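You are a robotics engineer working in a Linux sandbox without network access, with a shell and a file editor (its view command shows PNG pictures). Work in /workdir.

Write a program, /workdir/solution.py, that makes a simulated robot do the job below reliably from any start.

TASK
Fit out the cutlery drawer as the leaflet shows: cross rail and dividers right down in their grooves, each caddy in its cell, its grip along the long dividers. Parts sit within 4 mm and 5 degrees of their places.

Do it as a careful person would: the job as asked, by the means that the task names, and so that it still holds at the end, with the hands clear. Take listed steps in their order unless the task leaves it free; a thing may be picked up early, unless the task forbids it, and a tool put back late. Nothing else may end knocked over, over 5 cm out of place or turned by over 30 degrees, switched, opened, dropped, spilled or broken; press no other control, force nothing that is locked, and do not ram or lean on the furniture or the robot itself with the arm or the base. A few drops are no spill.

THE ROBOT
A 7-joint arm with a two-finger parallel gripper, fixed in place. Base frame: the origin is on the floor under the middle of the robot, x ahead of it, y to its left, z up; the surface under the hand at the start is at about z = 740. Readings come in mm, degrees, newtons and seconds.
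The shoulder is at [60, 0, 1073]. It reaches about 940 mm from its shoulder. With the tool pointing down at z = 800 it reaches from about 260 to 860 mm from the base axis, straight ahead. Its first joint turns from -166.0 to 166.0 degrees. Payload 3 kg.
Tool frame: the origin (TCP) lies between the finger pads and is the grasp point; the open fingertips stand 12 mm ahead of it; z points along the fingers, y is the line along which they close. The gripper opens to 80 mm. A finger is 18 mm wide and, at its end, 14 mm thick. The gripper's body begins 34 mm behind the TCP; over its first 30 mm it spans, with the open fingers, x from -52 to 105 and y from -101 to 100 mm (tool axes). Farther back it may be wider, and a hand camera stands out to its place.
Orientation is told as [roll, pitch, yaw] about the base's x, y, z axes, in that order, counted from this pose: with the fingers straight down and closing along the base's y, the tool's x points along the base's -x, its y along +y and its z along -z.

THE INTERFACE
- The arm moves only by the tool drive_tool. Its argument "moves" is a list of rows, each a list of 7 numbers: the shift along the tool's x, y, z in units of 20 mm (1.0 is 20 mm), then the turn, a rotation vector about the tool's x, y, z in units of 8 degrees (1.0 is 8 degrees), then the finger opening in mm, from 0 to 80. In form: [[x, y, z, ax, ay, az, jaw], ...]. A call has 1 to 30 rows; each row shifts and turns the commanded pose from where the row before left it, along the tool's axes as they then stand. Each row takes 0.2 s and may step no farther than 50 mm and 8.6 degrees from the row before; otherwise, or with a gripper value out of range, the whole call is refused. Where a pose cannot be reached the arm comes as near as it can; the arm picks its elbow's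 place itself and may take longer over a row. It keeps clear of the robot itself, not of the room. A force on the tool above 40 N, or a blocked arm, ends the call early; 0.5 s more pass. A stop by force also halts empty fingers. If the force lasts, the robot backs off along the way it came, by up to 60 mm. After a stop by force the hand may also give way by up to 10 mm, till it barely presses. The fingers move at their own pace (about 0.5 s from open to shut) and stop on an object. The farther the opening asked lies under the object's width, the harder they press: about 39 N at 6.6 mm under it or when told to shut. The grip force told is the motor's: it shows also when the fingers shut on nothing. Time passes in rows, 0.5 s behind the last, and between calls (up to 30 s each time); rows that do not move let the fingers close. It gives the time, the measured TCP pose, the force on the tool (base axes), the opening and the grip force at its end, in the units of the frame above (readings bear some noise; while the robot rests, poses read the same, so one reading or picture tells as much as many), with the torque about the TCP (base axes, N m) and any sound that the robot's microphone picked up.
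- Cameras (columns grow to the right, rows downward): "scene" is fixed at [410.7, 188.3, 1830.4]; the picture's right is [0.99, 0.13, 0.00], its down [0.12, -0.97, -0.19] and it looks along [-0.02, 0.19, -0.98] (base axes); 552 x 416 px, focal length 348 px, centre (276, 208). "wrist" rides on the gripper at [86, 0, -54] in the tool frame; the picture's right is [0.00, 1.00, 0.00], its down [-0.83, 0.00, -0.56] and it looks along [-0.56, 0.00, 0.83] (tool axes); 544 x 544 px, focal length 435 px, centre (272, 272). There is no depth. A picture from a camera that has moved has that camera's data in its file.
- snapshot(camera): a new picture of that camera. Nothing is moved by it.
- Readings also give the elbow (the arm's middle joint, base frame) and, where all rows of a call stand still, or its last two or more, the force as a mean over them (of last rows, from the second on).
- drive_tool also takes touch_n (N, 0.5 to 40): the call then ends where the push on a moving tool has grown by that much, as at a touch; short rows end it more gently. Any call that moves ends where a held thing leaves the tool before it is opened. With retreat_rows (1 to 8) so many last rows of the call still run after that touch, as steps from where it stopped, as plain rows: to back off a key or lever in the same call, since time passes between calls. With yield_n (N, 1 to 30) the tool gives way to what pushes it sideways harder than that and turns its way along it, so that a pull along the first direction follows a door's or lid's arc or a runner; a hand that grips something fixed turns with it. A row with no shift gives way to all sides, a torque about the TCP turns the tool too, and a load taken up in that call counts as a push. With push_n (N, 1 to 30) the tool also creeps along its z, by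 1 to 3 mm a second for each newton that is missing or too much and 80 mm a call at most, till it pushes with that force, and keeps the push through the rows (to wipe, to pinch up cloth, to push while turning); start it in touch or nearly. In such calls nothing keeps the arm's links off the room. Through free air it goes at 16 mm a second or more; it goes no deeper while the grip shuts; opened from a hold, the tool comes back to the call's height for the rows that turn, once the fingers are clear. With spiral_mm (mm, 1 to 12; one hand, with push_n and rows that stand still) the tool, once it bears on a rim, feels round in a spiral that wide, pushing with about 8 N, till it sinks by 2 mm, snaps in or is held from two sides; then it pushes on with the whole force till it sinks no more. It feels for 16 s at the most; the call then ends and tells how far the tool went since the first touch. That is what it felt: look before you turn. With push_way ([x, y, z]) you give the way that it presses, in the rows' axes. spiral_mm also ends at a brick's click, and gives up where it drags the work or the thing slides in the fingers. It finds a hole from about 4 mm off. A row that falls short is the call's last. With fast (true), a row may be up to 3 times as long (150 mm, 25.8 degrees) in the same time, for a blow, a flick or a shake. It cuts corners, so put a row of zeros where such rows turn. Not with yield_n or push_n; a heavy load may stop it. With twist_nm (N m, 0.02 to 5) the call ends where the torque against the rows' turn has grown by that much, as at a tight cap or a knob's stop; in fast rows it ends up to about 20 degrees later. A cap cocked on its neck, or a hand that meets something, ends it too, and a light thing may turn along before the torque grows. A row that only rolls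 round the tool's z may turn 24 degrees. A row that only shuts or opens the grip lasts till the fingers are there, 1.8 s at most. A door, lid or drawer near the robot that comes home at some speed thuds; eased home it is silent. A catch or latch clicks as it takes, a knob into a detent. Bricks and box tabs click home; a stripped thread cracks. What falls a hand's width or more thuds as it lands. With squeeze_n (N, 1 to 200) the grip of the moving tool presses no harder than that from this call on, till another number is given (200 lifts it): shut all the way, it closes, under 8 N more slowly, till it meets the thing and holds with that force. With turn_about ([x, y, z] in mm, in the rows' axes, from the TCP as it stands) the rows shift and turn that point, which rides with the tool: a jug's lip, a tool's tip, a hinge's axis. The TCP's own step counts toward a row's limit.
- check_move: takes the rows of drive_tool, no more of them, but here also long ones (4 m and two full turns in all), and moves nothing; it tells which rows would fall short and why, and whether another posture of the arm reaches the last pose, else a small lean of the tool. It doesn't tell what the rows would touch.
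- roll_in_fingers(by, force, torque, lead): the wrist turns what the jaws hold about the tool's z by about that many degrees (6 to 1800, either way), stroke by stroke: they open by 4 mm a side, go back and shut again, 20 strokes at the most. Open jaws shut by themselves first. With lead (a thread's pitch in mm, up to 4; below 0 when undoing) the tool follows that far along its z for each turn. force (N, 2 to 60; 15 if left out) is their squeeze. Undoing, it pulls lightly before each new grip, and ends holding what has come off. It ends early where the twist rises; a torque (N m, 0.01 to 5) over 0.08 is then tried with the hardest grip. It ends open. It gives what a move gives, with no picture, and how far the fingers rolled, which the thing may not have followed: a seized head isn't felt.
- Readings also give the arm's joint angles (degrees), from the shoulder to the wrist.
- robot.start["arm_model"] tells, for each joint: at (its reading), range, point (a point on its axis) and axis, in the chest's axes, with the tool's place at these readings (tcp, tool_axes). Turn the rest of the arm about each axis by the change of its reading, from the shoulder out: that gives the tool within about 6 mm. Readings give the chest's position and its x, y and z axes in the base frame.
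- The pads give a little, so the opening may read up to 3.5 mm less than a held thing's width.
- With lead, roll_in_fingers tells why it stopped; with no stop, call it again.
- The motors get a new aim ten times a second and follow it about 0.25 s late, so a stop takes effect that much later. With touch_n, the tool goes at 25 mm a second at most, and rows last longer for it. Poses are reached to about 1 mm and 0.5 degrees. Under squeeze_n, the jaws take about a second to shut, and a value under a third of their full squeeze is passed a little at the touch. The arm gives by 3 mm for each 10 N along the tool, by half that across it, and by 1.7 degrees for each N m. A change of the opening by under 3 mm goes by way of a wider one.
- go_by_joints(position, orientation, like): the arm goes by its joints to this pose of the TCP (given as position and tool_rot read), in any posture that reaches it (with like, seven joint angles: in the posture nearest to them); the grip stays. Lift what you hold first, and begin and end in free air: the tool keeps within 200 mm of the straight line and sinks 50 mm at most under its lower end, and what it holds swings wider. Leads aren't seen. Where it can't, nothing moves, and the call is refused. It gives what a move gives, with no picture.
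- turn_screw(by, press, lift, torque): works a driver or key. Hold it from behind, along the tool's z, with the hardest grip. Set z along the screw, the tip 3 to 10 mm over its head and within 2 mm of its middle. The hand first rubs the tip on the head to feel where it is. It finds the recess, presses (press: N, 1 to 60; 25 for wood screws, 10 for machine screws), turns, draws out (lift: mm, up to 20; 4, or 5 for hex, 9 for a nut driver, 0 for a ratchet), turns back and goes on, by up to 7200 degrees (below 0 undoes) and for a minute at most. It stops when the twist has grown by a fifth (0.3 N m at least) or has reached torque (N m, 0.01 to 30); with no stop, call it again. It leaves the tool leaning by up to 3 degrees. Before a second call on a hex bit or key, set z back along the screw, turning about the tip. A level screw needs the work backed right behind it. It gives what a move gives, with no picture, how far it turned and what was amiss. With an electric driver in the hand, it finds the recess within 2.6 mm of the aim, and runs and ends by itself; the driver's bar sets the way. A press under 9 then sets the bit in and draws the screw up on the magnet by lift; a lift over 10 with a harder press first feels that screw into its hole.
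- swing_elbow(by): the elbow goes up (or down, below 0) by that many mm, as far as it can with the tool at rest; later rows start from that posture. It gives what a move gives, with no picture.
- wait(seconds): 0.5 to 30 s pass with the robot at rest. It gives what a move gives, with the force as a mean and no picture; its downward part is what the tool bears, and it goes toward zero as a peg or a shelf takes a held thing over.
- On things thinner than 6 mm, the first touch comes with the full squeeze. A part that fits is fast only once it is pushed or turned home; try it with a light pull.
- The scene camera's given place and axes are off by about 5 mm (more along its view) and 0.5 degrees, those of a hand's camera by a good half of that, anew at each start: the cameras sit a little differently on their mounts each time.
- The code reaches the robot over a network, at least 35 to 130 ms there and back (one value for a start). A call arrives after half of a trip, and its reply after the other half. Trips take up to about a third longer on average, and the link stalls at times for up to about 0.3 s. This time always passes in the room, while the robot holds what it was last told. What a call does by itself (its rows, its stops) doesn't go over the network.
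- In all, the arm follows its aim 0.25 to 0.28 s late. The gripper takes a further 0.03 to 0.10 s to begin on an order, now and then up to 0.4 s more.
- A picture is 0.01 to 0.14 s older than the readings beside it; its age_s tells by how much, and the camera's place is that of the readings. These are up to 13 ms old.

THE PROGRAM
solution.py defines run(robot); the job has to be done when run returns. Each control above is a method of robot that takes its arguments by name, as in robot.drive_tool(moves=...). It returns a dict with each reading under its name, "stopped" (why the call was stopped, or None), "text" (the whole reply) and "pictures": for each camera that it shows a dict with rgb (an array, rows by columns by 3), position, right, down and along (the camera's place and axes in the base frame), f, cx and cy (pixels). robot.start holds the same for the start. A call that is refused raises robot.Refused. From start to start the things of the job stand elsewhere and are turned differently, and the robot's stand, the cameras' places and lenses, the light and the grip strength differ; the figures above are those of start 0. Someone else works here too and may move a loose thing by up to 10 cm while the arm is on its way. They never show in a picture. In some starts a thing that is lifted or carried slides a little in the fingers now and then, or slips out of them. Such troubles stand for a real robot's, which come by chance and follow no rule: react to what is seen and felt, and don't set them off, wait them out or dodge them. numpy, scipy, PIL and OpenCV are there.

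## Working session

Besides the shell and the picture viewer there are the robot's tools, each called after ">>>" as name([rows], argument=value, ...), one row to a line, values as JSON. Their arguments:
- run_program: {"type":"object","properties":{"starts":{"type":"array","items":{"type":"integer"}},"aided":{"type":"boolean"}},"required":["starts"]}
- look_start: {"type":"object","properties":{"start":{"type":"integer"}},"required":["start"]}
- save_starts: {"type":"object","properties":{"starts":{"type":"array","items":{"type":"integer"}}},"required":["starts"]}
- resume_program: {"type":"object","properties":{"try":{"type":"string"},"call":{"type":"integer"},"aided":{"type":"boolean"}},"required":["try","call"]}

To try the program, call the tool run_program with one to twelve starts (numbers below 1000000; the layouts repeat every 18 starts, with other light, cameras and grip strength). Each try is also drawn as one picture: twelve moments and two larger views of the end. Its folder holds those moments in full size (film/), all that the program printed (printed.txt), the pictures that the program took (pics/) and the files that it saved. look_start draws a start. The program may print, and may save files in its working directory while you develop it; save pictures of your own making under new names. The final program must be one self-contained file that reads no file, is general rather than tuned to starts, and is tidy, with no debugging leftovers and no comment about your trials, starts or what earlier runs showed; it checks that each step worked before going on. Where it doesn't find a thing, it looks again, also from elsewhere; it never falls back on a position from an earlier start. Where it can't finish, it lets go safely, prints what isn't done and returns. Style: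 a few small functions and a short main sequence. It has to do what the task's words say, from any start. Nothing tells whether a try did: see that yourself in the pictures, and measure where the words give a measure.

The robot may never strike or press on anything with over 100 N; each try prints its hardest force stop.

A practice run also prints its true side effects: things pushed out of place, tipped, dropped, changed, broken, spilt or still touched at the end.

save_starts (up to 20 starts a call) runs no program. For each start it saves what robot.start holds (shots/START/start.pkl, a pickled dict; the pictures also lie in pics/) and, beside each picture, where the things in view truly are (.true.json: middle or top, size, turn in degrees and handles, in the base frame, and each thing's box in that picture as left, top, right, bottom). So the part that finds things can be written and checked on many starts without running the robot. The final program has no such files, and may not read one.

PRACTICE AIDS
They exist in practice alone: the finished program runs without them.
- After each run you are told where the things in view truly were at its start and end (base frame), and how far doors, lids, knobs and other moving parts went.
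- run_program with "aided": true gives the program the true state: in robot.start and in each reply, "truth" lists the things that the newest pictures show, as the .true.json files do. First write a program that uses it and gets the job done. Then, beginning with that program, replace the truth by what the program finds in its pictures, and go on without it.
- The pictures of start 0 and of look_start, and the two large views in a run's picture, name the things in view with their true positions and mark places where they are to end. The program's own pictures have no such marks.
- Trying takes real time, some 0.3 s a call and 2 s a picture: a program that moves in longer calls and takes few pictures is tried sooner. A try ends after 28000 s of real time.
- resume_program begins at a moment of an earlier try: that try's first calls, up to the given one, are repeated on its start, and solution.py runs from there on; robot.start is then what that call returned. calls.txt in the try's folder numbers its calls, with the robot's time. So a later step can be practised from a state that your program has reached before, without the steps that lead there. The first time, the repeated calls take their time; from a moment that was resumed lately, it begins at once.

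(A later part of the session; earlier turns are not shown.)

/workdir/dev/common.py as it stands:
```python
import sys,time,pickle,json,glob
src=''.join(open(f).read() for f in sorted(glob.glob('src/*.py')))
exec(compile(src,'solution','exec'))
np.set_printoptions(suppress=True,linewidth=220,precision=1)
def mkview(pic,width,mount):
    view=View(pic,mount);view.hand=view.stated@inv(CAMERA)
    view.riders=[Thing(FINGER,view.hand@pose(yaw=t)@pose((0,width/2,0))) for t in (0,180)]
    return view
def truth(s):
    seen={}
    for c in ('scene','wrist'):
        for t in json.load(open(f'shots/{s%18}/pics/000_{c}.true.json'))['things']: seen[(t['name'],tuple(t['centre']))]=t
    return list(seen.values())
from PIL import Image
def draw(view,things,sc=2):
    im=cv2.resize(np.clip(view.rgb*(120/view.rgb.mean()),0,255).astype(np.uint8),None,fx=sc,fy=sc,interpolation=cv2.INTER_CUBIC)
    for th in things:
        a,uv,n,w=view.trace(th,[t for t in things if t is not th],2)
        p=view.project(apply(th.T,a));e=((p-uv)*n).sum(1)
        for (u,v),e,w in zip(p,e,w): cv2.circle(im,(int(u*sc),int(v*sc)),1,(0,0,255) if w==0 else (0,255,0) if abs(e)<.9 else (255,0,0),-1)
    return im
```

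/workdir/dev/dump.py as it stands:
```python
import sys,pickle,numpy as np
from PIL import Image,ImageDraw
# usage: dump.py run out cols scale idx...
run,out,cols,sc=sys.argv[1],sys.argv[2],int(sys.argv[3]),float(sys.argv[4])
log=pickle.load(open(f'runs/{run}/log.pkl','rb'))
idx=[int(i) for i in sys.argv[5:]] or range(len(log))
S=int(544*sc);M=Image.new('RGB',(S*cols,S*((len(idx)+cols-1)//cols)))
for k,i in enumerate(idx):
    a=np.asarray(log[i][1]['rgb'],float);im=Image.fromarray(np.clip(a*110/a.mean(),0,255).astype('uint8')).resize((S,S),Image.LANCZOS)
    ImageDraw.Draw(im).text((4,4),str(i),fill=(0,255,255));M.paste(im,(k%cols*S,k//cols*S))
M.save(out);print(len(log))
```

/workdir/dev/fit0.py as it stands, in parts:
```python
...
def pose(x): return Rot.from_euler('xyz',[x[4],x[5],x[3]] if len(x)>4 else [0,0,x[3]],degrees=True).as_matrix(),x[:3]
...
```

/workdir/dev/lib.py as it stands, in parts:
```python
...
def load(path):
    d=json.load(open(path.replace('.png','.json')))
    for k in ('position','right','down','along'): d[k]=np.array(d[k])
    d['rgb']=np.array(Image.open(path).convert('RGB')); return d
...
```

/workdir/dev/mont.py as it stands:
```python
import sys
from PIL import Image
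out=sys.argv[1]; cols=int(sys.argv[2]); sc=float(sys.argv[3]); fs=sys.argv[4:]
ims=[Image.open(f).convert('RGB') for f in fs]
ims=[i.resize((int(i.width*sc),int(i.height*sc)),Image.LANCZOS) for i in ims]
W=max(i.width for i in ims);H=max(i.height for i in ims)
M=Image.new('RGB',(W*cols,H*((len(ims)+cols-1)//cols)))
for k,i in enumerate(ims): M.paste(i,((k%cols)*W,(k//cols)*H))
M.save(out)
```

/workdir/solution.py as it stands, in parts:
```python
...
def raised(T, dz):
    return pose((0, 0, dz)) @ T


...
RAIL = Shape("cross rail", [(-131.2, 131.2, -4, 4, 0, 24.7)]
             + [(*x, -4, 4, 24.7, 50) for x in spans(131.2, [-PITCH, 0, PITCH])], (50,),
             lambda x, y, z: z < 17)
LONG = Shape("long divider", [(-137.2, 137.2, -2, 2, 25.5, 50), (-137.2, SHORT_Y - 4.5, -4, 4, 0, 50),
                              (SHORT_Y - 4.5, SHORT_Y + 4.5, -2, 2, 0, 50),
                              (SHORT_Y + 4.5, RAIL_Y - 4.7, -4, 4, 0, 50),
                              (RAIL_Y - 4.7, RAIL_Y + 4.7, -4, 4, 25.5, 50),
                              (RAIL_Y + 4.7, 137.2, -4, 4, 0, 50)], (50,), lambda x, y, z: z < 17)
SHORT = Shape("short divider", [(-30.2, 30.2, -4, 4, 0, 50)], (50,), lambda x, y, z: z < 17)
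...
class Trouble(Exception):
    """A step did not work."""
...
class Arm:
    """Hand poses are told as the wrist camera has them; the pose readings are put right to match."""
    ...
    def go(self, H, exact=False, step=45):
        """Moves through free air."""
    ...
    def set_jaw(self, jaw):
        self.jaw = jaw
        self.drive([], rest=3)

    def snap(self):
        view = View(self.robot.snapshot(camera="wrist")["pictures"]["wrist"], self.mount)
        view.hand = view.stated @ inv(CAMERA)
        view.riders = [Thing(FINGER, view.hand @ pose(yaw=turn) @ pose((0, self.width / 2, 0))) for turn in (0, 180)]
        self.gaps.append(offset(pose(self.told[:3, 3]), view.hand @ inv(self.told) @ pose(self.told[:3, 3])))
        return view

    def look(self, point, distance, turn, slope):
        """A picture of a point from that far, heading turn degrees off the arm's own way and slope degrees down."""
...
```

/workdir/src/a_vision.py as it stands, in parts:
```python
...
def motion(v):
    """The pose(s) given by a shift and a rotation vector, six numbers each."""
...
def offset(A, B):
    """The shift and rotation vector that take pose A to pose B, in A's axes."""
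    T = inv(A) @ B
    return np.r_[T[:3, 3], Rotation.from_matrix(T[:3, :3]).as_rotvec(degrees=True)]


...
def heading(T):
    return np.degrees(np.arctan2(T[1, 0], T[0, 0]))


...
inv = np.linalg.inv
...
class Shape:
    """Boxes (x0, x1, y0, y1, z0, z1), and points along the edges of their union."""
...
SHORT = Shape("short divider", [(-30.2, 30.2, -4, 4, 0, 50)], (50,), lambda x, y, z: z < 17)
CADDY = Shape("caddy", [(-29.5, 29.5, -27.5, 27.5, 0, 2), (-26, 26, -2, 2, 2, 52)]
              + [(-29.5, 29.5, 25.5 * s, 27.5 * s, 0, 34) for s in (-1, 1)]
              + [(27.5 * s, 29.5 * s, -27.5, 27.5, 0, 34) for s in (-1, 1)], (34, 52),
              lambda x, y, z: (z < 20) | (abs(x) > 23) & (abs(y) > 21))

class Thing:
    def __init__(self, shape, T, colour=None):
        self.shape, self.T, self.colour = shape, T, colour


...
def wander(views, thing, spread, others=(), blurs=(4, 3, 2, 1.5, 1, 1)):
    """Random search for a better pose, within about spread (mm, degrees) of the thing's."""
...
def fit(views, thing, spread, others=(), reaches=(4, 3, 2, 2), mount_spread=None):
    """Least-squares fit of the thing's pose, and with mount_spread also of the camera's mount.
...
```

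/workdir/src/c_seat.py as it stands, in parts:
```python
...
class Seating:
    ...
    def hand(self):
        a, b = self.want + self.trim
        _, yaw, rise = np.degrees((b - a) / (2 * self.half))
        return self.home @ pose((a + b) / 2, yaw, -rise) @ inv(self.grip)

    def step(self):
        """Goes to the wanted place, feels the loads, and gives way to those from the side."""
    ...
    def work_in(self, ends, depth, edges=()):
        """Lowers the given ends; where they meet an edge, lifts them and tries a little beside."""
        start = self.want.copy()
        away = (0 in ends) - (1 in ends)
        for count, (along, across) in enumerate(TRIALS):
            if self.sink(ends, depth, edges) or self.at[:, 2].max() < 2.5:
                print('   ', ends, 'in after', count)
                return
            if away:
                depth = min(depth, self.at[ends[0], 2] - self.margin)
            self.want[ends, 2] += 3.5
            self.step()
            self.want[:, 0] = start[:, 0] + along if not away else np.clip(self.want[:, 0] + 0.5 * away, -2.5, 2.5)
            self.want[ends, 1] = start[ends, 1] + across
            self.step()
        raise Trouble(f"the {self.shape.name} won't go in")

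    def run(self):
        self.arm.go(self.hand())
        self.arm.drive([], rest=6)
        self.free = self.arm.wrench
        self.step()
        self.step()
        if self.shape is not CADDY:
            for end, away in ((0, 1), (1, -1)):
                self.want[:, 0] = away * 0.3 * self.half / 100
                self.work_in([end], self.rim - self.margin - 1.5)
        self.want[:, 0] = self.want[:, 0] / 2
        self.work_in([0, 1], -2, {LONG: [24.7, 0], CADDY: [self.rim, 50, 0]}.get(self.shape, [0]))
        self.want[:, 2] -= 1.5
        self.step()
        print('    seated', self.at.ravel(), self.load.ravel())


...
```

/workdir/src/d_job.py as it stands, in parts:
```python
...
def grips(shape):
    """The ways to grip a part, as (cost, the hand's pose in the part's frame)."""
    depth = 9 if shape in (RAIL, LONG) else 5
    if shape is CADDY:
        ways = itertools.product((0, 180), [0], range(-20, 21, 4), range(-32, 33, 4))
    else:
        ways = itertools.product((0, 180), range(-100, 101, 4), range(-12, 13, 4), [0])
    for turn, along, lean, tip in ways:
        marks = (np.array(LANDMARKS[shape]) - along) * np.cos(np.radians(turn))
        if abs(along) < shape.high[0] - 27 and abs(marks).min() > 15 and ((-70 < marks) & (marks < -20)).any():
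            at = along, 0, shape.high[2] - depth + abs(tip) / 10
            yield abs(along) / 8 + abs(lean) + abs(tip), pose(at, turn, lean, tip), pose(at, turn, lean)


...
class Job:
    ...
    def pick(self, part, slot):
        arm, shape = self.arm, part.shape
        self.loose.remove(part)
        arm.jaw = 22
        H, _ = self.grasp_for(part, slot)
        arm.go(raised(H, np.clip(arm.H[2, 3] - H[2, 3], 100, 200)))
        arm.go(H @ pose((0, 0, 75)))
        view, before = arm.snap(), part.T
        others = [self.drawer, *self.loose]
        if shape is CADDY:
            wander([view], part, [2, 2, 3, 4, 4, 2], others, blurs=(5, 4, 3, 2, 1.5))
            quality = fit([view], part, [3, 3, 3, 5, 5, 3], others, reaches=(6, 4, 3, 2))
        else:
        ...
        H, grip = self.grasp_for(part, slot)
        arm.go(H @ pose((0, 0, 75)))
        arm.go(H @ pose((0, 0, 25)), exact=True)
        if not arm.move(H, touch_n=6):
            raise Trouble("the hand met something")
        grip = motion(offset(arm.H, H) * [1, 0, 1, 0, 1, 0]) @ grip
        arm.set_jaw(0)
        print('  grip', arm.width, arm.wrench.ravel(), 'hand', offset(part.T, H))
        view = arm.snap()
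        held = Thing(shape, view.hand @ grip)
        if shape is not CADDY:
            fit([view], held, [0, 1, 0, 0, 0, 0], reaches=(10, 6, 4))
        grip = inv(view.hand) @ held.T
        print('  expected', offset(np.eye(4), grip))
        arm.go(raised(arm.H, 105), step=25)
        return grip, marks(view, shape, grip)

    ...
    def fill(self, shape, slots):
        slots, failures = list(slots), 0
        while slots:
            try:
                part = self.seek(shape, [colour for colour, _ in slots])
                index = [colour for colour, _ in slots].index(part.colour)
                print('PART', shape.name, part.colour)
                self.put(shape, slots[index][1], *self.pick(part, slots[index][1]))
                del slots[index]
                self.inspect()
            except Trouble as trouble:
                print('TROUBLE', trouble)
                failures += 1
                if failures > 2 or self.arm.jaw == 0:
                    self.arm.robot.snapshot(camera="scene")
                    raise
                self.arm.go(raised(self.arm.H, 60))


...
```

```bash
cd /workdir; for s in 0 1 3; do echo == $s; grep -v "want" runs/014_start$s/printed.txt | grep -E "PART|close|marks|in hand|after [1-9]|seated|seek|  grip" | cut -c1-150 | tr '\n' '|' | sed 's/PART/\nPART/g; s/  */ /g'; echo; done; ls runs/014_start2/pics runs/014_start2/film | tr '\n' ' '; tail -8 runs/014_start2/calls.txt
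```

```text
== 0
seek cross rail [('wood', [0.88, 0.71, 0.69], array([290.2, 646.5, 773.9]))]|
PART cross rail wood| close 0.85 [290.4 645.7 773.9] [53.1 0. 0. ] moved [-0.6 -0.6 -0. -0. 0.1 0.1]| grip 7.7 [ 0.1 -0.2 0.4 0.1 -0.1 -0. ] hand [-16. 0. 41. 0. 0. 0.]| width 7.7 marks [ 0.1 0.1 0.2 92.2 92.1 92.1 0.4 0.5]| seated [-0.1 -0.4 0.3 -0.1 -0.3 -0.6] [0.2 1.4 4.4 0.2 0.8 2.3]|seek long divider [('wood', [0.62, 0.93, 0.76], array([170.4, 736.9, 773.5])), ('wood', [0.59, 0.86, 0.72], array([210.4, 706.7, 773.8])), ('wood', [0|
PART long divider wood| close 0.87 [250.4 675.8 773.9] [53. 0. 0.] moved [-0.8 -0.8 0.6 -0.2 0.1 -0.1]| grip 7.7 [-0.3 0.1 0.2 0. -0. 0. ] hand [ 0. -0. 41. 0. 0. 0.]| width 7.5 marks [0.6 0.1 2.3 2.1]| [0, 1] in after 2| seated [ 0.6 -1. -0.7 0.6 -0.8 -0.2] [-0.2 -0.3 4.8 -0.2 -0. 1.7]|
PART long divider wood| close 0.76 [210.5 705.8 773.9] [53.1 0. 0. ] moved [-0.7 -0.6 0.1 0.1 0.1 0.1]| grip 7.6 [-0. -0.2 0.4 0. 0. 0. ] hand [-0. 0. 41. 0. 0. 0.]| width 8.0 marks [0.1 0. 0.1 0. ]| [0, 1] in after 2| seated [ 0.2 -0.7 -1.1 0.2 -0.5 -0.1] [-0.1 0.8 4.5 -0.1 0.4 2. ]|
PART long divider wood| close 0.75 [170.4 736.1 773.9] [53.1 0. 0. ] moved [-0.7 -0.5 0.4 0. 0.1 0.2]| grip 7.7 [-0. -0.1 0. 0.1 -0.1 0. ] hand [-0. 0. 41. 0. 0. 0.]| width 7.5 marks [0.1 0.1 0. 0. ]| seated [-0.2 0.3 -0.6 -0.2 -0.1 -0.6] [-1.5 0.1 4.3 -1.5 -0. 3. ]|seek short divider [('wood', [0.9], array([611.9, 146.6, 774.1])), ('wood', [0.85], array([556.2, 203.7, 774.3]))]|
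PART short divider wood| close 0.95 [555.6 202.7 773.9] [44.2 0. 0. ] moved [-1.2 -0.3 -0.4 0.1 0. 0.1]| grip 7.6 [-0. 0.2 -0.1 0. 0. 0. ] hand [ 0. 0. 45. 0. 0. -0.]| width 7.6 marks [1.2 1.2 1.2]| seated [-0.7 -0.3 -0.8 -0.7 -0.4 -0.8] [-0.2 0.6 2.1 -0.2 0.4 3. ]|
PART short divider wood| close 0.9 [611.2 145.3 773.9] [44.3 0. 0. ] moved [-1.4 -0.4 -0.2 0. 0.1 -0. ]| grip 7.5 [0.1 0.2 0.1 0. 0. 0. ] hand [ 0. 0. 45. 0. 0. 0.]| width 7.5 marks [2.4 2.8 2.1]| seated [-0.2 -0.4 -0.5 -0.2 -0.4 -0.5] [-0.1 0.9 3. -0.1 0.6 3.8]|seek caddy [('green', [0.71, 0.47], array([669.2, 337.5, 775.2])), ('white', [0.87, 0.46], array([725.8, 196.4, 775.7])), ('green', [0.71, 0.46], arra|
PART caddy white| close 0.83 [725.7 195.5 774.8] [172.3 0. -0.1] moved [-0.2 0.9 -0.9 0. 0.2 0.1]| grip 0.0 [-0.1 -0.1 0.2 -0. 0. 0. ] hand [ 0. -0. 47. 0. 0. 180.]| width 0.0 marks |
== 1
seek cross rail [('wood', [0.87, 0.67, 0.65], array([188.2, 701.4, 775.3]))]|
PART cross rail wood| close 0.97 [188.4 702.2 774.8] [46.5 0. 0. ] moved [ 0.7 0.5 -0.5 0.1 0.1 0. ]| grip 7.7 [ 0. 0.2 -0. 0. 0. 0.1] hand [ 16. -0. 41. 0. 0. 180.]| width 7.7 marks [0.4 0.1 0.1 0.3 0.3 2.5 2.5 2.5 1.6 0.4 0.4]| seated [ 0.1 0.3 -0.7 0.1 0.2 -0.7] [-0.1 0.3 0.5 -0.1 -0.3 1.9]|seek long divider [('wood', [0.62, 0.91, 0.75], array([ 79.7, 804.5, 774.5])), ('wood', [0.64, 0.94, 0.78], array([151.8, 735.9, 774.6])), ('wood', [0|
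PART long divider wood| close 0.8 [151.8 735.4 774.8] [46.5 0. 0. ] moved [-0.4 -0.3 0.2 -0. 0.1 0. ]| grip 7.9 [-0.2 0.2 0.4 -0.1 0.1 0.1] hand [ 0. -0. 41. 0. 0. 0.]| width 7.6 marks [0. 1.5 0.2 0.1]| seated [ 0.2 -0. -0.5 0.2 0. -0.4] [ 0.2 -0.3 4.5 0.2 0.1 2.1]|
PART long divider wood| close 0.92 [115.3 769.6 774.8] [46.5 0. 0. ] moved [-0.8 -0.2 -0.1 -0. 0. -0. ]| grip 7.6 [-0.2 0.3 0.3 0.1 -0.1 -0. ] hand [ 0. 0. 41. 0. 0. -0.]| width 7.5 marks [0.1 0. 0.1 0. ]| [0, 1] in after 2| seated [ 0.2 -0.8 -0.8 0.2 -0.4 -0.3] [-0.5 -0. 3.4 -0.5 -0.1 2.1]|
PART long divider wood| close 0.67 [ 78.9 803.8 774.8] [46.6 0. 0. ] moved [-0.9 0.1 0.3 0.1 -0.2 -0. ]| grip 7.9 [ 0.2 0. 0.1 0.1 -0.1 0. ] hand [-12. 0. 41. 0. -4. 0.]| width 7.6 marks [0.8 0.2 0.2 0.1]| seated [-0.1 0.4 -0.5 -0.1 0.4 -0.5] [-0.9 -0.3 5.4 -0.9 -0.2 2.2]|seek short divider [('wood', [0.87], array([509.2, 262.4, 776.6]))]|
PART short divider wood| close 0.92 [507.8 261.2 774.8] [37.2 0. 0. ] moved [-1.8 -0. -1.8 0.1 0. 0.1]| grip 7.4 [-0.1 0.1 -0. 0. 0. 0. ] hand [ 0. 0. 45. 0. 0. -0.]| width 7.4 marks [3.5 1.1 0.9 0.3 0.8 0.1]| seated [-0.1 0.5 -0.6 -0.1 0.6 -0.7] [-0.5 0.4 2.3 -0.5 0.5 2.3]|seek short divider [('wood', [0.86], array([556.7, 198.7, 776.9]))]|
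PART short divider wood| close 0.91 [556.4 197.7 774.8] [36.8 0. 0. ] moved [-0.9 -0.7 -2.1 -0. 0. 0.1]| grip 7.4 [-0.2 0.1 -0.2 -0. -0. 0. ] hand [ 0. -0. 45. 0. 0. -0.]| width 7.4 marks [3.3 3. 3.8 0. 0.2 0.1]|
== 3
seek cross rail [('wood', [0.84, 0.65, 0.65], array([194.1, 565.3, 775.2]))]|
PART cross rail wood| close 0.83 [194.6 565.1 774.3] [44.4 0. 0. ] moved [ 0.1 -0.6 -0.8 -0. 0.1 0. ]| grip 7.8 [-0.3 -0. -0.1 0. 0. 0. ] hand [-16. 0. 41. 0. 0. -0.]| width 7.8 marks [0.4 0.2 0.4 1.4 1.3 1.6 0.3 0.5]| seated [-0.2 -0.1 -0.9 -0.2 -0.3 -0.7] [-0.1 0.1 1.8 -0.1 0.4 1.7]|seek long divider [('wood', [0.6, 0.89, 0.74], array([123.9, 636.9, 773.2])), ('wood', [0.71, 0.91, 0.78], array([159.2, 601.2, 773.6])), ('wood', [0.|
PART long divider wood| close 0.73 [159.4 600.8 774.3] [44.3 0. 0. ] moved [-0.3 -0.4 0.7 0. 0.2 -0.1]| grip 7.9 [ 0.3 0. 0.1 0. 0. -0. ] hand [ 0. 0. 41. 0. 0. 0.]| width 7.9 marks [0. 0.4 0.2 0.1]| [0] in after 2| [0, 1] in after 1| seated [-0.1 -1.3 -0.6 -0.1 0.2 0.5] [-0.1 -0. -0.2 -0.1 0.3 1.7]|
PART long divider wood| close 0.68 [123.9 636.5 774.3] [44.5 0. 0. ] moved [-0.3 -0.3 1.1 0.1 0. 0.1]| grip 7.7 [ 0.1 -0.1 0.3 0.1 -0. 0. ] hand [ 0. 0. 41. 0. 0. -0.]| width 7.7 marks [0.2 0.2 0.1 0. ]| seated [ 0.4 -0.5 -1.1 0.4 -0.1 0.4] [0.5 0.1 3.6 0.5 0.6 1.3]|
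PART long divider wood| close 0.66 [ 89.2 672.3 774.3] [44.3 0. 0. ] moved [-0.2 -0.4 1.4 0.1 -0. -0.1]| grip 7.9 [-0. -0. -0. -0. 0. 0.] hand [ 0. 0. 41. 0. 0. 0.]| width 7.9 marks [0.1 0.2 0.1 0.1]| seated [-0.3 -0. -0.1 -0.3 -0.4 -1. ] [ 0.3 -0.9 3.4 0.3 -0.5 1.8]|seek short divider [('wood', [0.83], array([544.1, 86.3, 774.2]))]|
PART short divider wood| close 0.93 [543.9 85.4 774.3] [44.8 0. 0. ] moved [-0.8 -0.6 0.1 0. 0. -0.3]| grip 7.4 [-0.1 0.2 0. 0. 0. 0. ] hand [ 0. 0. 45. 0. 0. 0.]| width 7.4 marks [1.3 0.2 2. ]| seated [-0.2 -0.2 -0.5 -0.2 -0.3 -0.5] [0.1 0.8 5.1 0.1 0.8 5. ]|seek short divider [('wood', [0.82], array([487.6, 142.9, 775.2]))]|
PART short divider wood| close 0.88 [487.3 141.9 774.3] [44.9 0. 0. ] moved [-0.9 -0.5 -0.9 0.1 -0. 0. ]| grip 7.5 [-0.2 0.1 0. 0. 0. -0. ] hand [-0. 0. 45. 0. 0. -0.]| width 7.5 marks [1.5 1.1 1.9]| seated [-1. -0.6 -0.6 -1. -0.5 -0.6] [-0.2 0.9 3.3 -0.2 1. 4.2]|seek caddy [('green', [0.67, 0.41], array([527.2, 213.4, 776.1])), ('white', [0.78, 0.49], array([614. , 355.7, 776.3])), ('white', [0.9, 0.47], array|
PART caddy green| close 0.7 [529. 215.4 771. ] [33.5 -1.2 2.6] moved [ 3.3 1.5 -5.1 1.7 -1.5 0.2]|
PART caddy white| close 0.85 [650.3 102.7 775.5] [36. 0.3 -0.1] moved [ 0.1 -0.1 -0.2 -0. 0.7 -0.2]| grip 3.6 [0.1 0.1 0.1 0. 0. 0. ] hand [ 0. -0. 47. 0. -0. 0.]| width 3.6 marks | in hand 0.61 [-2.8 0.3 -0.3 -0. 2.3 0. ]| seated [0.1 1. 0.5 0.1 1. 0.5] [-0.3 -0.6 1.6 -0.3 0. 1. ]|
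PART caddy white| close 0.82 [613.8 355.1 776.2] [104.3 0.2 -0.1] moved [-0.7 0.4 -0.1 0.1 0.3 -0.1]| grip 3.6 [-0.2 0.1 0.2 0. 0. -0. ] hand [ 0. 0. 47. 0. -0. -0.]| width 3.6 marks | in hand 0.65 [-2.8 0.3 -0.9 -0. 2.6 -0. ]| seated [-0.4 -0.1 0.4 -0.4 -0. 0.2] [-0.7 -0. 4. -0.7 0.1 2.2]|
PART caddy green| close 0.68 [768.8 245. 772.4] [118.6 4.6 11.6] moved [-0.7 -0.4 1.5 -1.9 1.1 0.6]| grip 3.7 [ 0.1 0.8 2.1 0.1 0.1 -0. ] hand [-0. -0. 47.4 -4. -0. -0. ]| width 3.7 marks | in hand 0.54 [ 1.4 0.4 -1.2 -0. -0.3 -0. ]| seated [ 0.6 -0.2 -2. 0.6 -0.2 -2.2] [ 0.1 0. 1.6 0.1 -0.3 0.7]|seek caddy [('green', [0.72, 0.41], array([527.4, 213.5, 775.5]))]|
PART caddy green| close 0.68 [529.5 215.4 770.9] [33.4 -1.5 2.6] moved [ 3.6 1.6 -4.6 2.6 -1.8 0.3]|seek caddy [('green', [0.68, 0.41], array([527.6, 214.3, 776. ]))]|
PART caddy green| close 0.75 [528. 213.8 774.5] [33.2 1. 0.6] moved [-0.5 -0.7 -1.5 0. 1.2 -0. ]| grip 4.0 [ 0.4 -0.2 2.2 -0.1 -0.1 0. ] hand [ 0. -0. 47. -0. -0. -0.]| width 4.0 marks | in hand 0.56 [ 0.7 0.4 -1.5 0. 0.5 0. ]| seated [ 0.3 -0.3 -1.8 0.3 -0.3 -1.8] [0.1 0.1 0.5 0.1 0. 0.4]|
runs/014_start2/film: 00_0s.png 01_0s.png 02_9s.png 03_17s.png 04_25s.png 05_34s.png 06_34s.png 07_49s.png 08_55s.png 09_60s.png 10_64s.png 11_64s.png  runs/014_start2/pics: 000_scene.json 000_scene.png 000_wrist.json 000_wrist.png 001_scene.json 001_scene.png 004_wrist.json 004_wrist.png 006_wrist.json 006_wrist.png 009_wrist.json 009_wrist.png 011_wrist.json 011_wrist.png 014_wrist.json 014_wrist.png 017_wrist.json 017_wrist.png 019_wrist.json 019_wrist.png 023_wrist.json 023_wrist.png 032_wrist.json 032_wrist.png 035_scene.json 035_scene.png 21 54.6 s drive_tool
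22 55.8 s drive_tool
23 57.8 s drive_tool
24 59.6 s drive_tool
25 59.7 s snapshot
26 62.1 s drive_tool
27 64.0 s drive_tool
28 64.1 s snapshot
```

View /workdir/runs/014_start2/film.png

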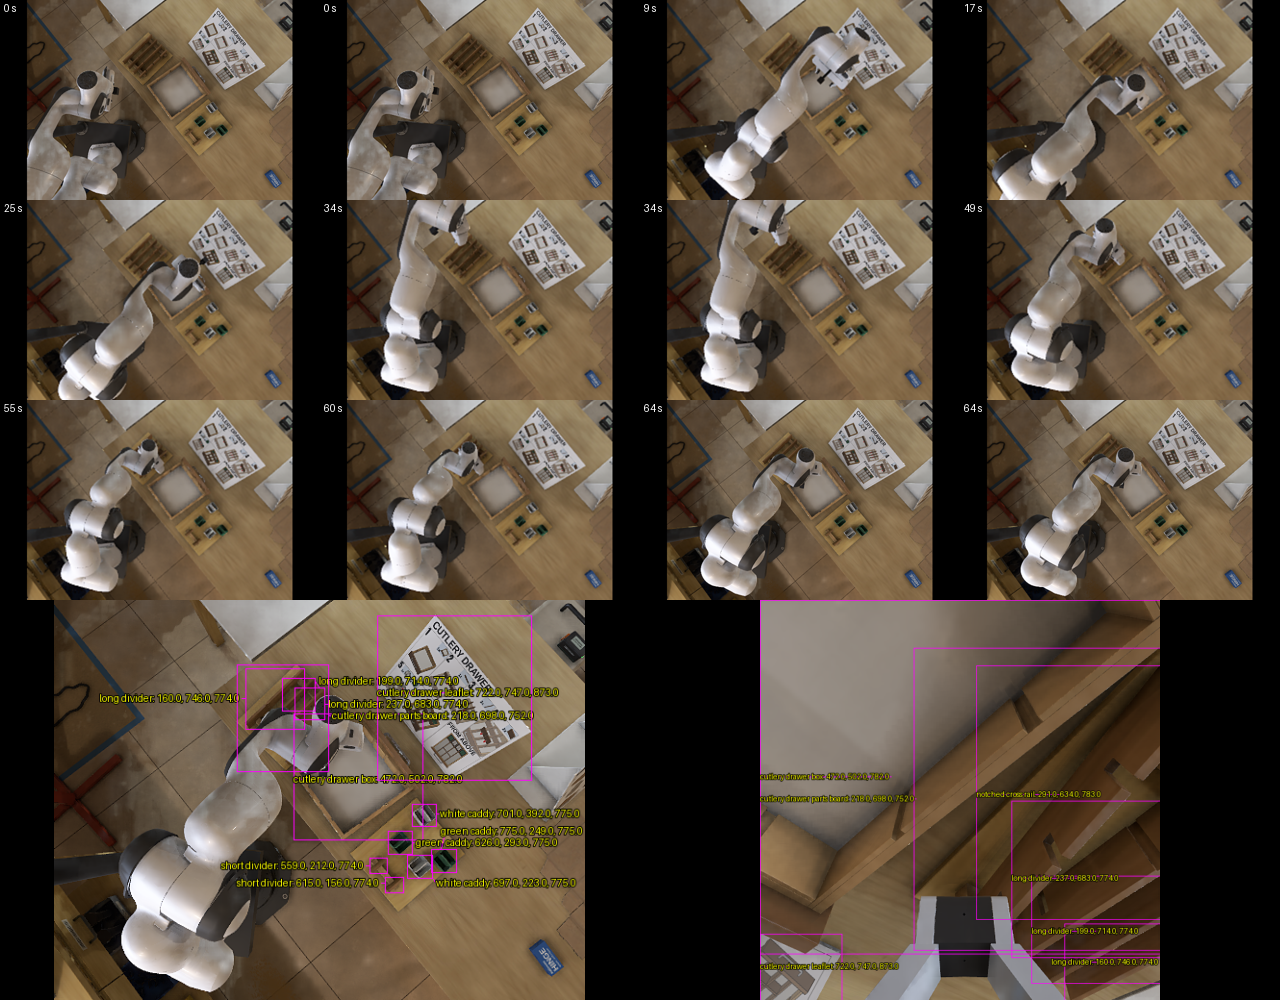

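```bash
cd /workdir; grep TROUBLE runs/014_start3/printed.txt; python3 - <<'E'
import pickle
for s in (1,3):
    L=pickle.load(open(f'runs/014_start{s}/log.pkl','rb'));print(s,[(i,round(l[2])) for i,l in enumerate(L)][30:])
E
```

```text
TROUBLE the hand met something
TROUBLE the hand met something
1 [(30, 80), (31, 80), (32, 23), (33, 7), (34, 7), (35, 7), (36, 80), (37, 80), (38, 80), (39, 22), (40, 7), (41, 7), (42, 7), (43, 7)]
3 [(30, 80), (31, 80), (32, 23), (33, 7), (34, 7), (35, 7), (36, 79), (37, 79), (38, 79), (39, 23), (40, 8), (41, 8), (42, 8), (43, 80), (44, 80), (45, 80), (46, 22), (47, 22), (48, 4), (49, 4), (50, 4), (51, 80), (52, 22), (53, 4), (54, 4), (55, 4), (56, 80), (57, 23), (58, 4), (59, 4), (60, 4), (61, 80), (62, 80), (63, 80), (64, 22), (65, 80), (66, 80), (67, 22), (68, 4), (69, 4), (70, 4), (71, 80)]
```

```bash
cd /workdir; python3 dev/dump.py 014_start3 pics/m1.png 4 0.75 46 47 48 50 57 58 60 71;python3 dev/dump.py 014_start1 pics/m2.png 4 0.75 40 42 33 35; python3 dev/mont.py pics/m0.png 1 1 pics/m1.png pics/m2.png; python3 -c "
from PIL import Image
Image.open('pics/m0.png').crop((0,0,1632,1224)).save('pics/m0.png')"
```

```text
72
44
```

View /workdir/pics/m0.png

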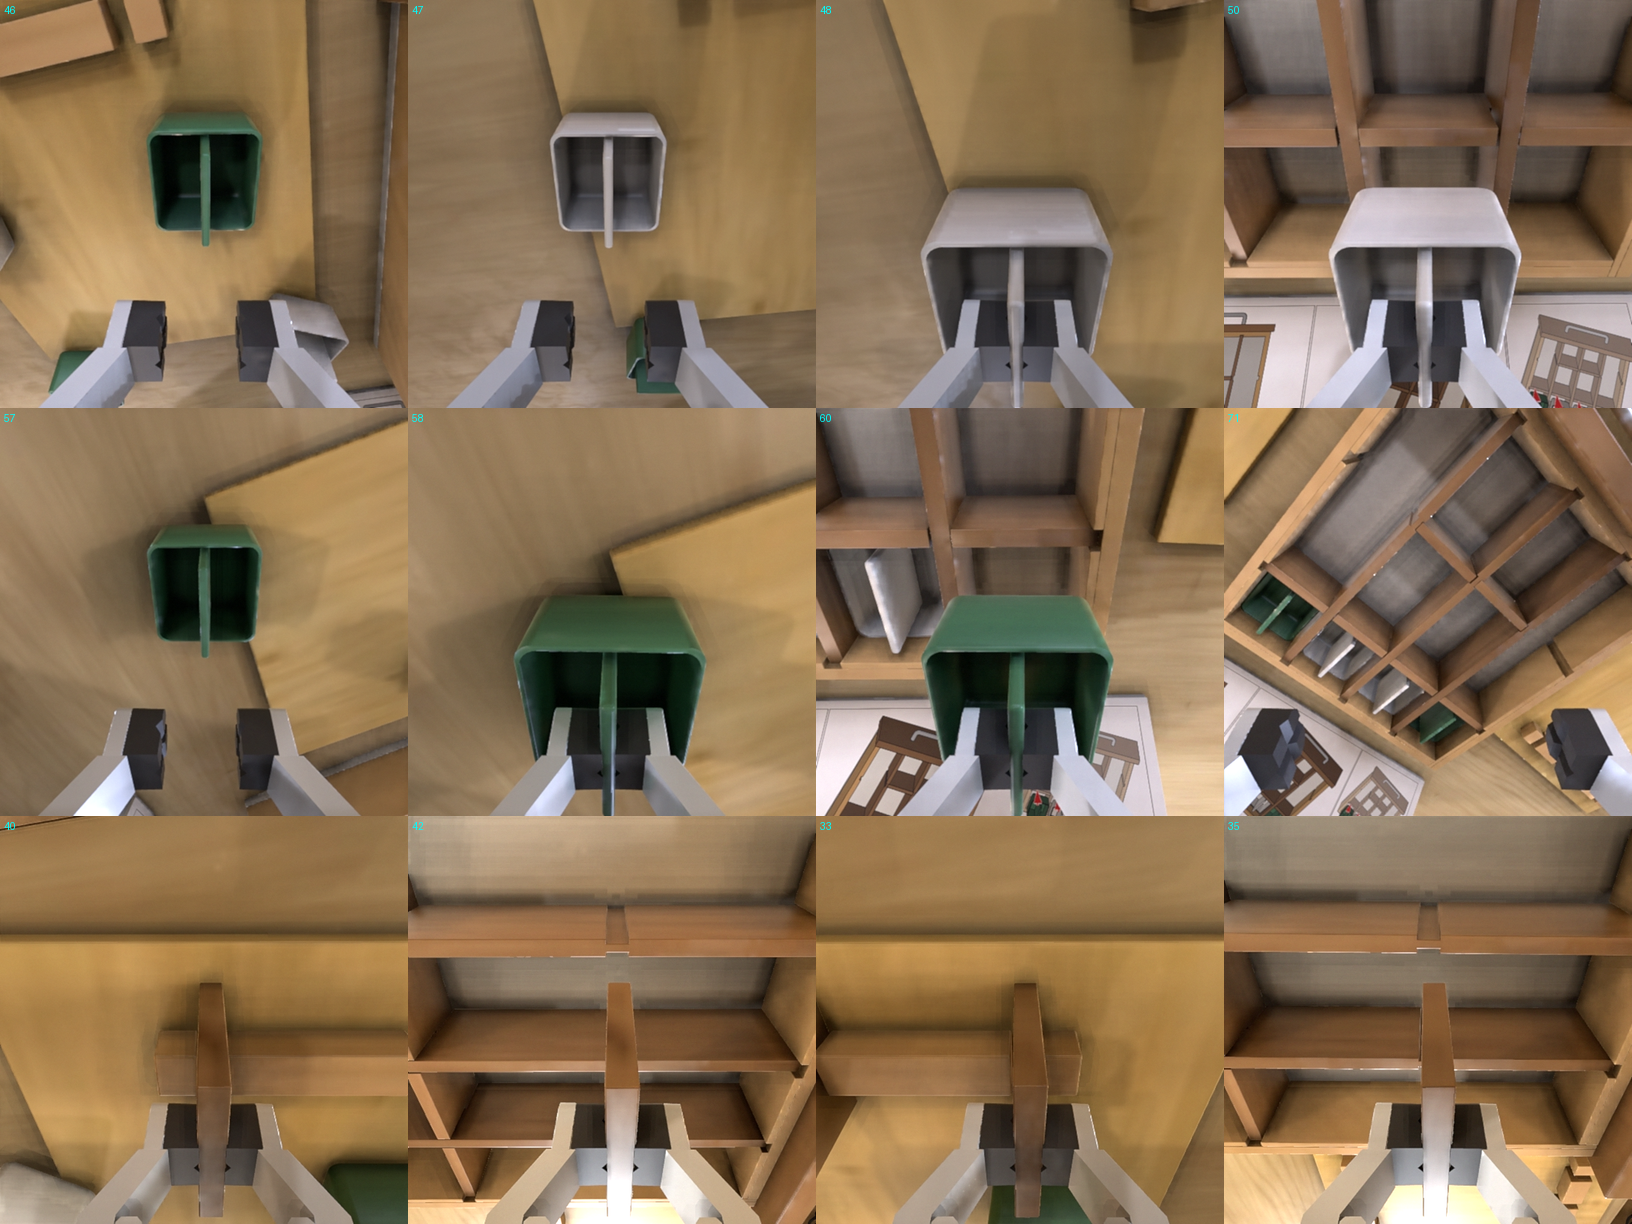

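```bash
cd /workdir; awk '/PART/{n++} n==6' runs/014_start1/printed.txt | sed -n '5,26p' | cut -c1-150 | sed 's/  */ /g'; cat > dev/t_caddy.py <<'E'
exec(open('dev/common.py').read())
log=pickle.load(open('runs/014_start3/log.pkl','rb'))
V=lambda i:mkview(*log[i][1:4])
C=Shape("caddy",CADDY.boxes.transpose(0,2,1).reshape(-1,6),(34,52),lambda x,y,z:(abs(x)>23)&(abs(y)>21)|(z<20)&(z>0))
ims=[]
for idx,at,yaw in (([44,45,47,48],(650.3,102.7,749.3),36),([44,45,46,67],(527.7,213,749.3),33)):
    views=[V(i) for i in idx];p=Thing(CADDY,pose(at,yaw));q=fit(views[:3],p,[3,3,0,0,0,3],reaches=(6,4,3,2));print(q,p.T[:3,3],heading(p.T))
    ims+=[draw(v,[Thing(C,p.T)],3)[350:1500,400:1230] if k else draw(v,[Thing(C,p.T)],5)[600:1750,950:1780] for k,v in enumerate(views[2:]) if k==0 or idx[3]==48]
Image.fromarray(np.hstack(ims[:3])).resize((1660,766),Image.LANCZOS).save('pics/m0.png')
E
python3 dev/t_caddy.py
```

```text
 width 7.4 marks [3.3 3. 3.8 0. 0.2 0.1]
 drawer 0.67 [0.2 0.4 0. 0. 0. 0.1]
 want [ 0. 0. 54.4 0. 0. 54.4] at [ 0.5 -0.1 55. 0.5 -0. 54.9] load [-0.1 -0.1 -0.1 -0.1 0. 0.1] 
 want [ 0. 0. 54.4 0. 0. 54.4] at [ 0.5 -0.1 55. 0.5 -0. 54.9] load [ 0.1 0.1 0.3 0.1 -0. -0.1] 
 want [ 0.1 0. 52.9 0.1 0. 54.4] at [ 0.7 -0.3 53.3 0.7 -0.2 54.8] load [-0.1 -0.1 0.1 -0.1 0.2 0. ] 
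 want [ 0.1 0. 51.4 0.1 0. 54.4] at [ 0.7 -0.1 52.2 0.6 -0. 55.6] load [ 0.1 0. 0.3 0.1 0. -0.3] 
 want [ 0.1 0. 49.9 0.1 0. 54.4] at [ 0.7 -0.1 50.2 0.5 0.1 55. ] load [-0.1 0. 0.2 -0.1 0. -0.2] 
 want [ 0.1 0. 48.4 0.1 0. 54.4] at [ 0.5 -0.2 48.5 0.2 -0. 54.8] load [ 0.1 0.1 0.2 0.1 -0.1 -0.1] 
 want [ 0.1 0. 46.9 0.1 0. 54.4] at [ 0.7 -0.1 46.6 0.2 0.1 54.2] load [-0. 0.2 0.2 -0. 0.1 -0. ] 
 want [ 0.1 0. 46.1 0.1 0. 54.4] at [ 0.4 -0.3 46.7 -0.2 -0.1 55.1] load [-0. 0.1 0.1 -0. 0.1 0. ] 
 [0] in after 0
 want [-0.1 0. 46.1 -0.1 0. 52.9] at [ 0.1 0. 46.4 -0.4 0.2 53.8] load [-0. 0.1 0.1 -0. 0.2 0. ] 
 want [-0.1 0. 46.1 -0.1 0. 51.4] at [-0.3 0.2 46.2 -0.5 0.4 51.7] load [-0. -0.1 0.2 -0. -0. -0.3] 
 want [-0.1 0. 46.1 -0.1 0. 49.9] at [-0.1 0.1 46.8 -0.2 0.1 51. ] load [ 0. 0.1 0.3 0. 0. -0.1] 
 want [-0.1 0. 46.1 -0.1 0. 48.4] at [ 0. -0.2 46.5 -0. -0.1 49.1] load [-0.1 0.1 0.1 -0.1 -0.2 0.1] 
 want [-0.1 0. 46.1 -0.1 0. 46.9] at [-0.1 -0.1 45.9 -0.1 -0. 47.2] load [-0.1 0.2 -0. -0.1 -0. -0.1] 
 want [-0.1 0. 46.1 -0.1 0. 46.1] at [ 0.4 0.2 46.6 0.4 0.3 46.9] load [-0. -0.1 0.1 -0. 0.2 -0.1] 
 [1] in after 0
 want [-0. 0. 38.1 -0. 0. 38.1] at [ 0.3 0. 38.7 0.3 0.1 39. ] load [-0.1 -0.2 0.1 -0.1 0.1 0.1] 
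 want [-0. 0. 30.1 -0. 0. 30.1] at [ 0.5 0.4 30.5 0.5 0.5 30.8] load [ 0.1 -0. 0. 0.1 -0. -0.1] 
 want [-0. 0. 22.1 -0. 0. 22.1] at [ 0.1 0.4 22.5 0.1 0.5 22.8] load [-0.1 -0.1 0.1 -0.1 -0. -0.2] 
 want [-0. 0. 14.1 -0. 0. 14.1] at [ 0.4 0.5 14.3 0.4 0.5 14.6] load [-0. 0. 0.2 -0. -0.1 -0.2] 
0.8557517 [650.2 102.7 749.3] 36.01490431100888
0.6534679 [527.4 213.3 749.3] 33.26584601576086
```

View /workdir/pics/m0.png

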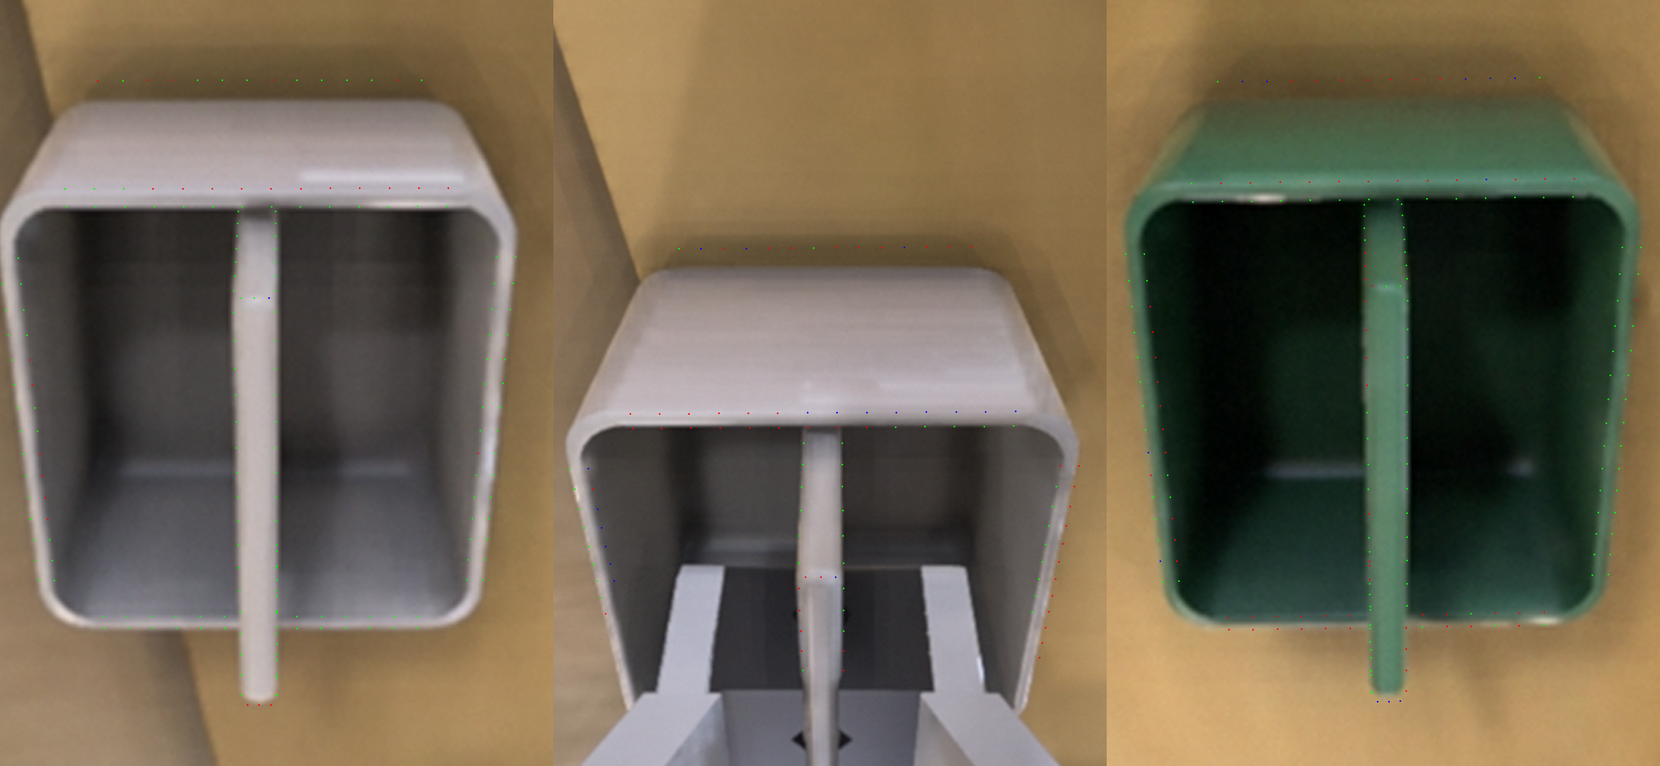

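```bash
cd /workdir; python3 - <<'E'
s=open('src/a_vision.py').read()
old=s[s.index('CADDY = Shape('):s.index('class Thing')]
s=s.replace(old,'''CADDY = Shape("caddy", [(-27.4, 27.4, -25.4, 25.4, 2, 8), (-26, 26, -2, 2, 8, 52)]
              + [(-29.4, 29.4, 25.4 * s, 27.4 * s, 20, 34) for s in (-1, 1)]
              + [(27.4 * s, 29.4 * s, -27.4, 27.4, 20, 34) for s in (-1, 1)]
              + [(26 * s, 27.4 * s, -25.4, 25.4, 8, 20) for s in (-1, 1)]
              + [(-27.4, 27.4, 24 * s, 25.4 * s, 8, 20) for s in (-1, 1)], (34, 52),
              lambda x, y, z: (z > 2) & (z < 22) | (abs(x) > 22) & (abs(y) > 20))


''')
open('src/a_vision.py','w').write(s)
E
cat > dev/t_caddy.py <<'E'
exec(open('dev/common.py').read())
log=pickle.load(open('runs/014_start3/log.pkl','rb'))
V=lambda i:mkview(*log[i][1:4])
for close,held,at,yaw,tilt in ((47,[48,49,50],(650.3,102.7,749.3),36,(0,0)),(52,[53,54,55],(613.8,355.1,749.3),104.3,(0,0)),(46,[],(527.5,213,749.3),33,(0,0)),(67,[68,69,70],(527.5,213,749.3),33,(0,0))):
    p=Thing(CADDY,pose(at,yaw));q=fit([V(44),V(45),V(close)],p,[3,3,0,0,0,3],reaches=(6,4,3,2));T=p.T;print('ref',round(q,2),T[:3,3])
    for d in ([0]*6,[2,0,-3,2,-2,0],[-2,1,3,-2,3,1]):
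        p.T=T@motion(d);wander([V(close)],p,[2,2,2,3,3,2],blurs=(5,4,3,2,1.5));q=fit([V(close)],p,[3,3,3,5,5,3],reaches=(6,4,3,2));print('   close',round(q,2),offset(T,p.T))
    for i in held:
        v=V(i);G=inv(V(held[0]).hand)@T;G=pose((G[0,3],0,G[2,3]),180*round(heading(G)/180));p.T=v.hand@G
        wander([v],p,[2,.3,2,0,2,0],blurs=(6,4,3,2));q=fit([v],p,[3,1,3,0,3,0],reaches=(8,5,4,3));print('   held',round(q,2),offset(G,inv(v.hand)@p.T))
E
python3 dev/t_caddy.py
```

```text
ref 0.84 [650.1 102.7 749.3]
   close 0.86 [-0.6 -0.1  1.  -0.1  0.5 -0. ]
   close 0.86 [-0.6 -0.1  1.  -0.1  0.5 -0. ]
   close 0.86 [-0.6 -0.1  1.  -0.2  0.5 -0. ]
   held 0.7 [-0.2  0.2  0.2 -0.  -0.3  0. ]
   held 0.73 [-0.3  0.3  0.2 -0.  -0.1 -0. ]
   held 0.68 [-0.4  0.3  0.  -0.   0.1 -0. ]
ref 0.66 [613.8 355.6 749.3]
   close 0.83 [-0.7  0.1  1.3 -0.2  0.  -0. ]
   close 0.84 [-0.7  0.1  1.3 -0.1 -0.  -0. ]
   close 0.84 [-0.7  0.1  1.3 -0.2 -0.  -0. ]
   held 0.82 [-0.3  0.3  0.1  0.  -0.4 -0. ]
   held 0.78 [-0.4  0.3  0.2 -0.  -0.5 -0. ]
   held 0.72 [-0.6  0.3  0.   0.  -0.2  0. ]
ref 0.64 [527.2 213.2 749.3]
   close 0.65 [-0.4  0.1 -0.3  0.3  0.7  0.1]
   close 0.64 [-0.4  0.1 -0.3  0.3  0.7  0.1]
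   close 0.66 [-0.4  0.1 -0.3  0.3  0.7  0.1]
ref 0.66 [527.7 213.5 749.3]
   close 0.76 [ 0.1  0.3 -0.7  0.6  0.5 -0. ]
   close 0.75 [ 0.2  0.3 -0.7  0.6  0.5 -0. ]
   close 0.76 [ 0.1  0.3 -0.7  0.6  0.6 -0. ]
   held 0.68 [ 0.3  0.3 -0.3 -0.  -0.4 -0. ]
   held 0.66 [ 1.1  0.3 -1.9 -0.   0.3  0. ]
   held 0.63 [ 0.6  0.4 -2.  -0.   0.8  0. ]
```

```bash
cd /workdir; python3 - <<'E'
s=open('src/d_job.py').read()
s=s.replace("        arm.jaw = 22\n","        arm.jaw = 17 if shape is CADDY else 22\n")
s=s.replace("depth = 9 if shape in (RAIL, LONG) else 5","depth = {SHORT: 6, CADDY: 7}.get(shape, 9)")
s=s.replace('''        view = arm.snap()
        held = Thing''','''        if abs(arm.width - (3.7 if shape is CADDY else 7.7)) > 2:
            arm.set_jaw(22)
            self.loose = []
            raise Trouble(f"the fingers missed the {shape.name}")
        view = arm.snap()
        held = Thing''')
s=s.replace('''                if failures > 2 or self.arm.jaw == 0:
                    self.arm.robot.snapshot(camera="scene")
                    raise
''','''                if failures > 3 or self.arm.jaw == 0:
                    if self.arm.width < 2:
                        at = np.r_[self.arm.H[:2, 3], 780]
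                        self.arm.jaw = 80
                        self.arm.go(raised(self.arm.H, 100))
                        for spot in ((420, -50, 65), (420, 40, 65), (400, 130, 70)):
                            self.arm.look(at, *spot)
                    self.arm.robot.snapshot(camera="scene")
                    raise
''')
open('src/d_job.py','w').write(s)
s=open('src/c_seat.py').read()
s=s.replace("self.at[:, 2].max() < 2.5:","self.at[:, 2].max() < 10:")
s=s.replace('''        self.work_in([0, 1], -2, {LONG: [24.7, 0], CADDY: [self.rim, 50, 0]}.get(self.shape, [0]))
        self.want[:, 2] -= 1.5
        self.step()
''','''        self.work_in([0, 1], -6, {LONG: [24.7, 0], CADDY: [self.rim, 50, 0]}.get(self.shape, [0]))
        self.want[:, 2] -= 1.5
        self.step()
''')
open('src/c_seat.py','w').write(s)
E
cat > dev/trail.py <<'E'


import pickle, traceback, builtins
VERBOSE = True
np.set_printoptions(suppress=True, linewidth=200, precision=1)
_run = run
_lines = []
def print(*a):
    _lines.append(' '.join(' '.join(map(str, a)).split()))
def run(robot):
    log = []
    class Rec:
        start = robot.start
        def __getattr__(s, k): return getattr(robot, k)
        def snapshot(s, camera):
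            o = robot.snapshot(camera=camera); print('#%d' % len(log))
            pic = dict(o['pictures'][camera]); pic['rgb'] = cv2.imencode('.png', np.asarray(pic['rgb']))[1]
            log.append((camera, pic, _arm[0].width, _arm[0].mount, o.get('truth'))); return o
    _arm = []
    init = Arm.__init__
    def spy(self, r):
        _arm.append(self); init(self, r)
    Arm.__init__ = spy
    try:
        _run(Rec())
    except Trouble:
        pass
    except Exception:
        builtins.print(traceback.format_exc()[-400:])
    finally:
        Arm.__init__ = init
        pickle.dump(log, open('log.pkl', 'wb'))
        open('log.txt', 'w').write('\n'.join(_lines) + '\n')
        builtins.print(sum(l.startswith('seated') for l in _lines), 'seated;', [l[8:70] for l in _lines if l.startswith('TROUBLE')])
E
cat >> dev/common.py <<'E'
def load(run):
    L=pickle.load(open(f'runs/{run}/log.pkl','rb'))
    for l in L:
        if l[1]['rgb'].ndim<3: l[1]['rgb']=cv2.imdecode(l[1]['rgb'],1)
    return L
E
python3 - <<'E'
s=open('/workdir/dev/dump.py').read()
s=s.replace("import sys,pickle,numpy as np","import sys,pickle,cv2,numpy as np").replace("a=np.asarray(log[i][1]['rgb'],float)","a=log[i][1]['rgb'];a=np.asarray(a if a.ndim==3 else cv2.imdecode(a,1),float)")
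open('/workdir/dev/dump.py','w').write(s)
E
cat > dev/build.sh <<'E'
cd /workdir; cat src/*.py dev/${1:-trail}.py > solution.py; python3 -c "import solution"; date
E
sh dev/build.sh
```

```text
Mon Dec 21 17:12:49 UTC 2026
```

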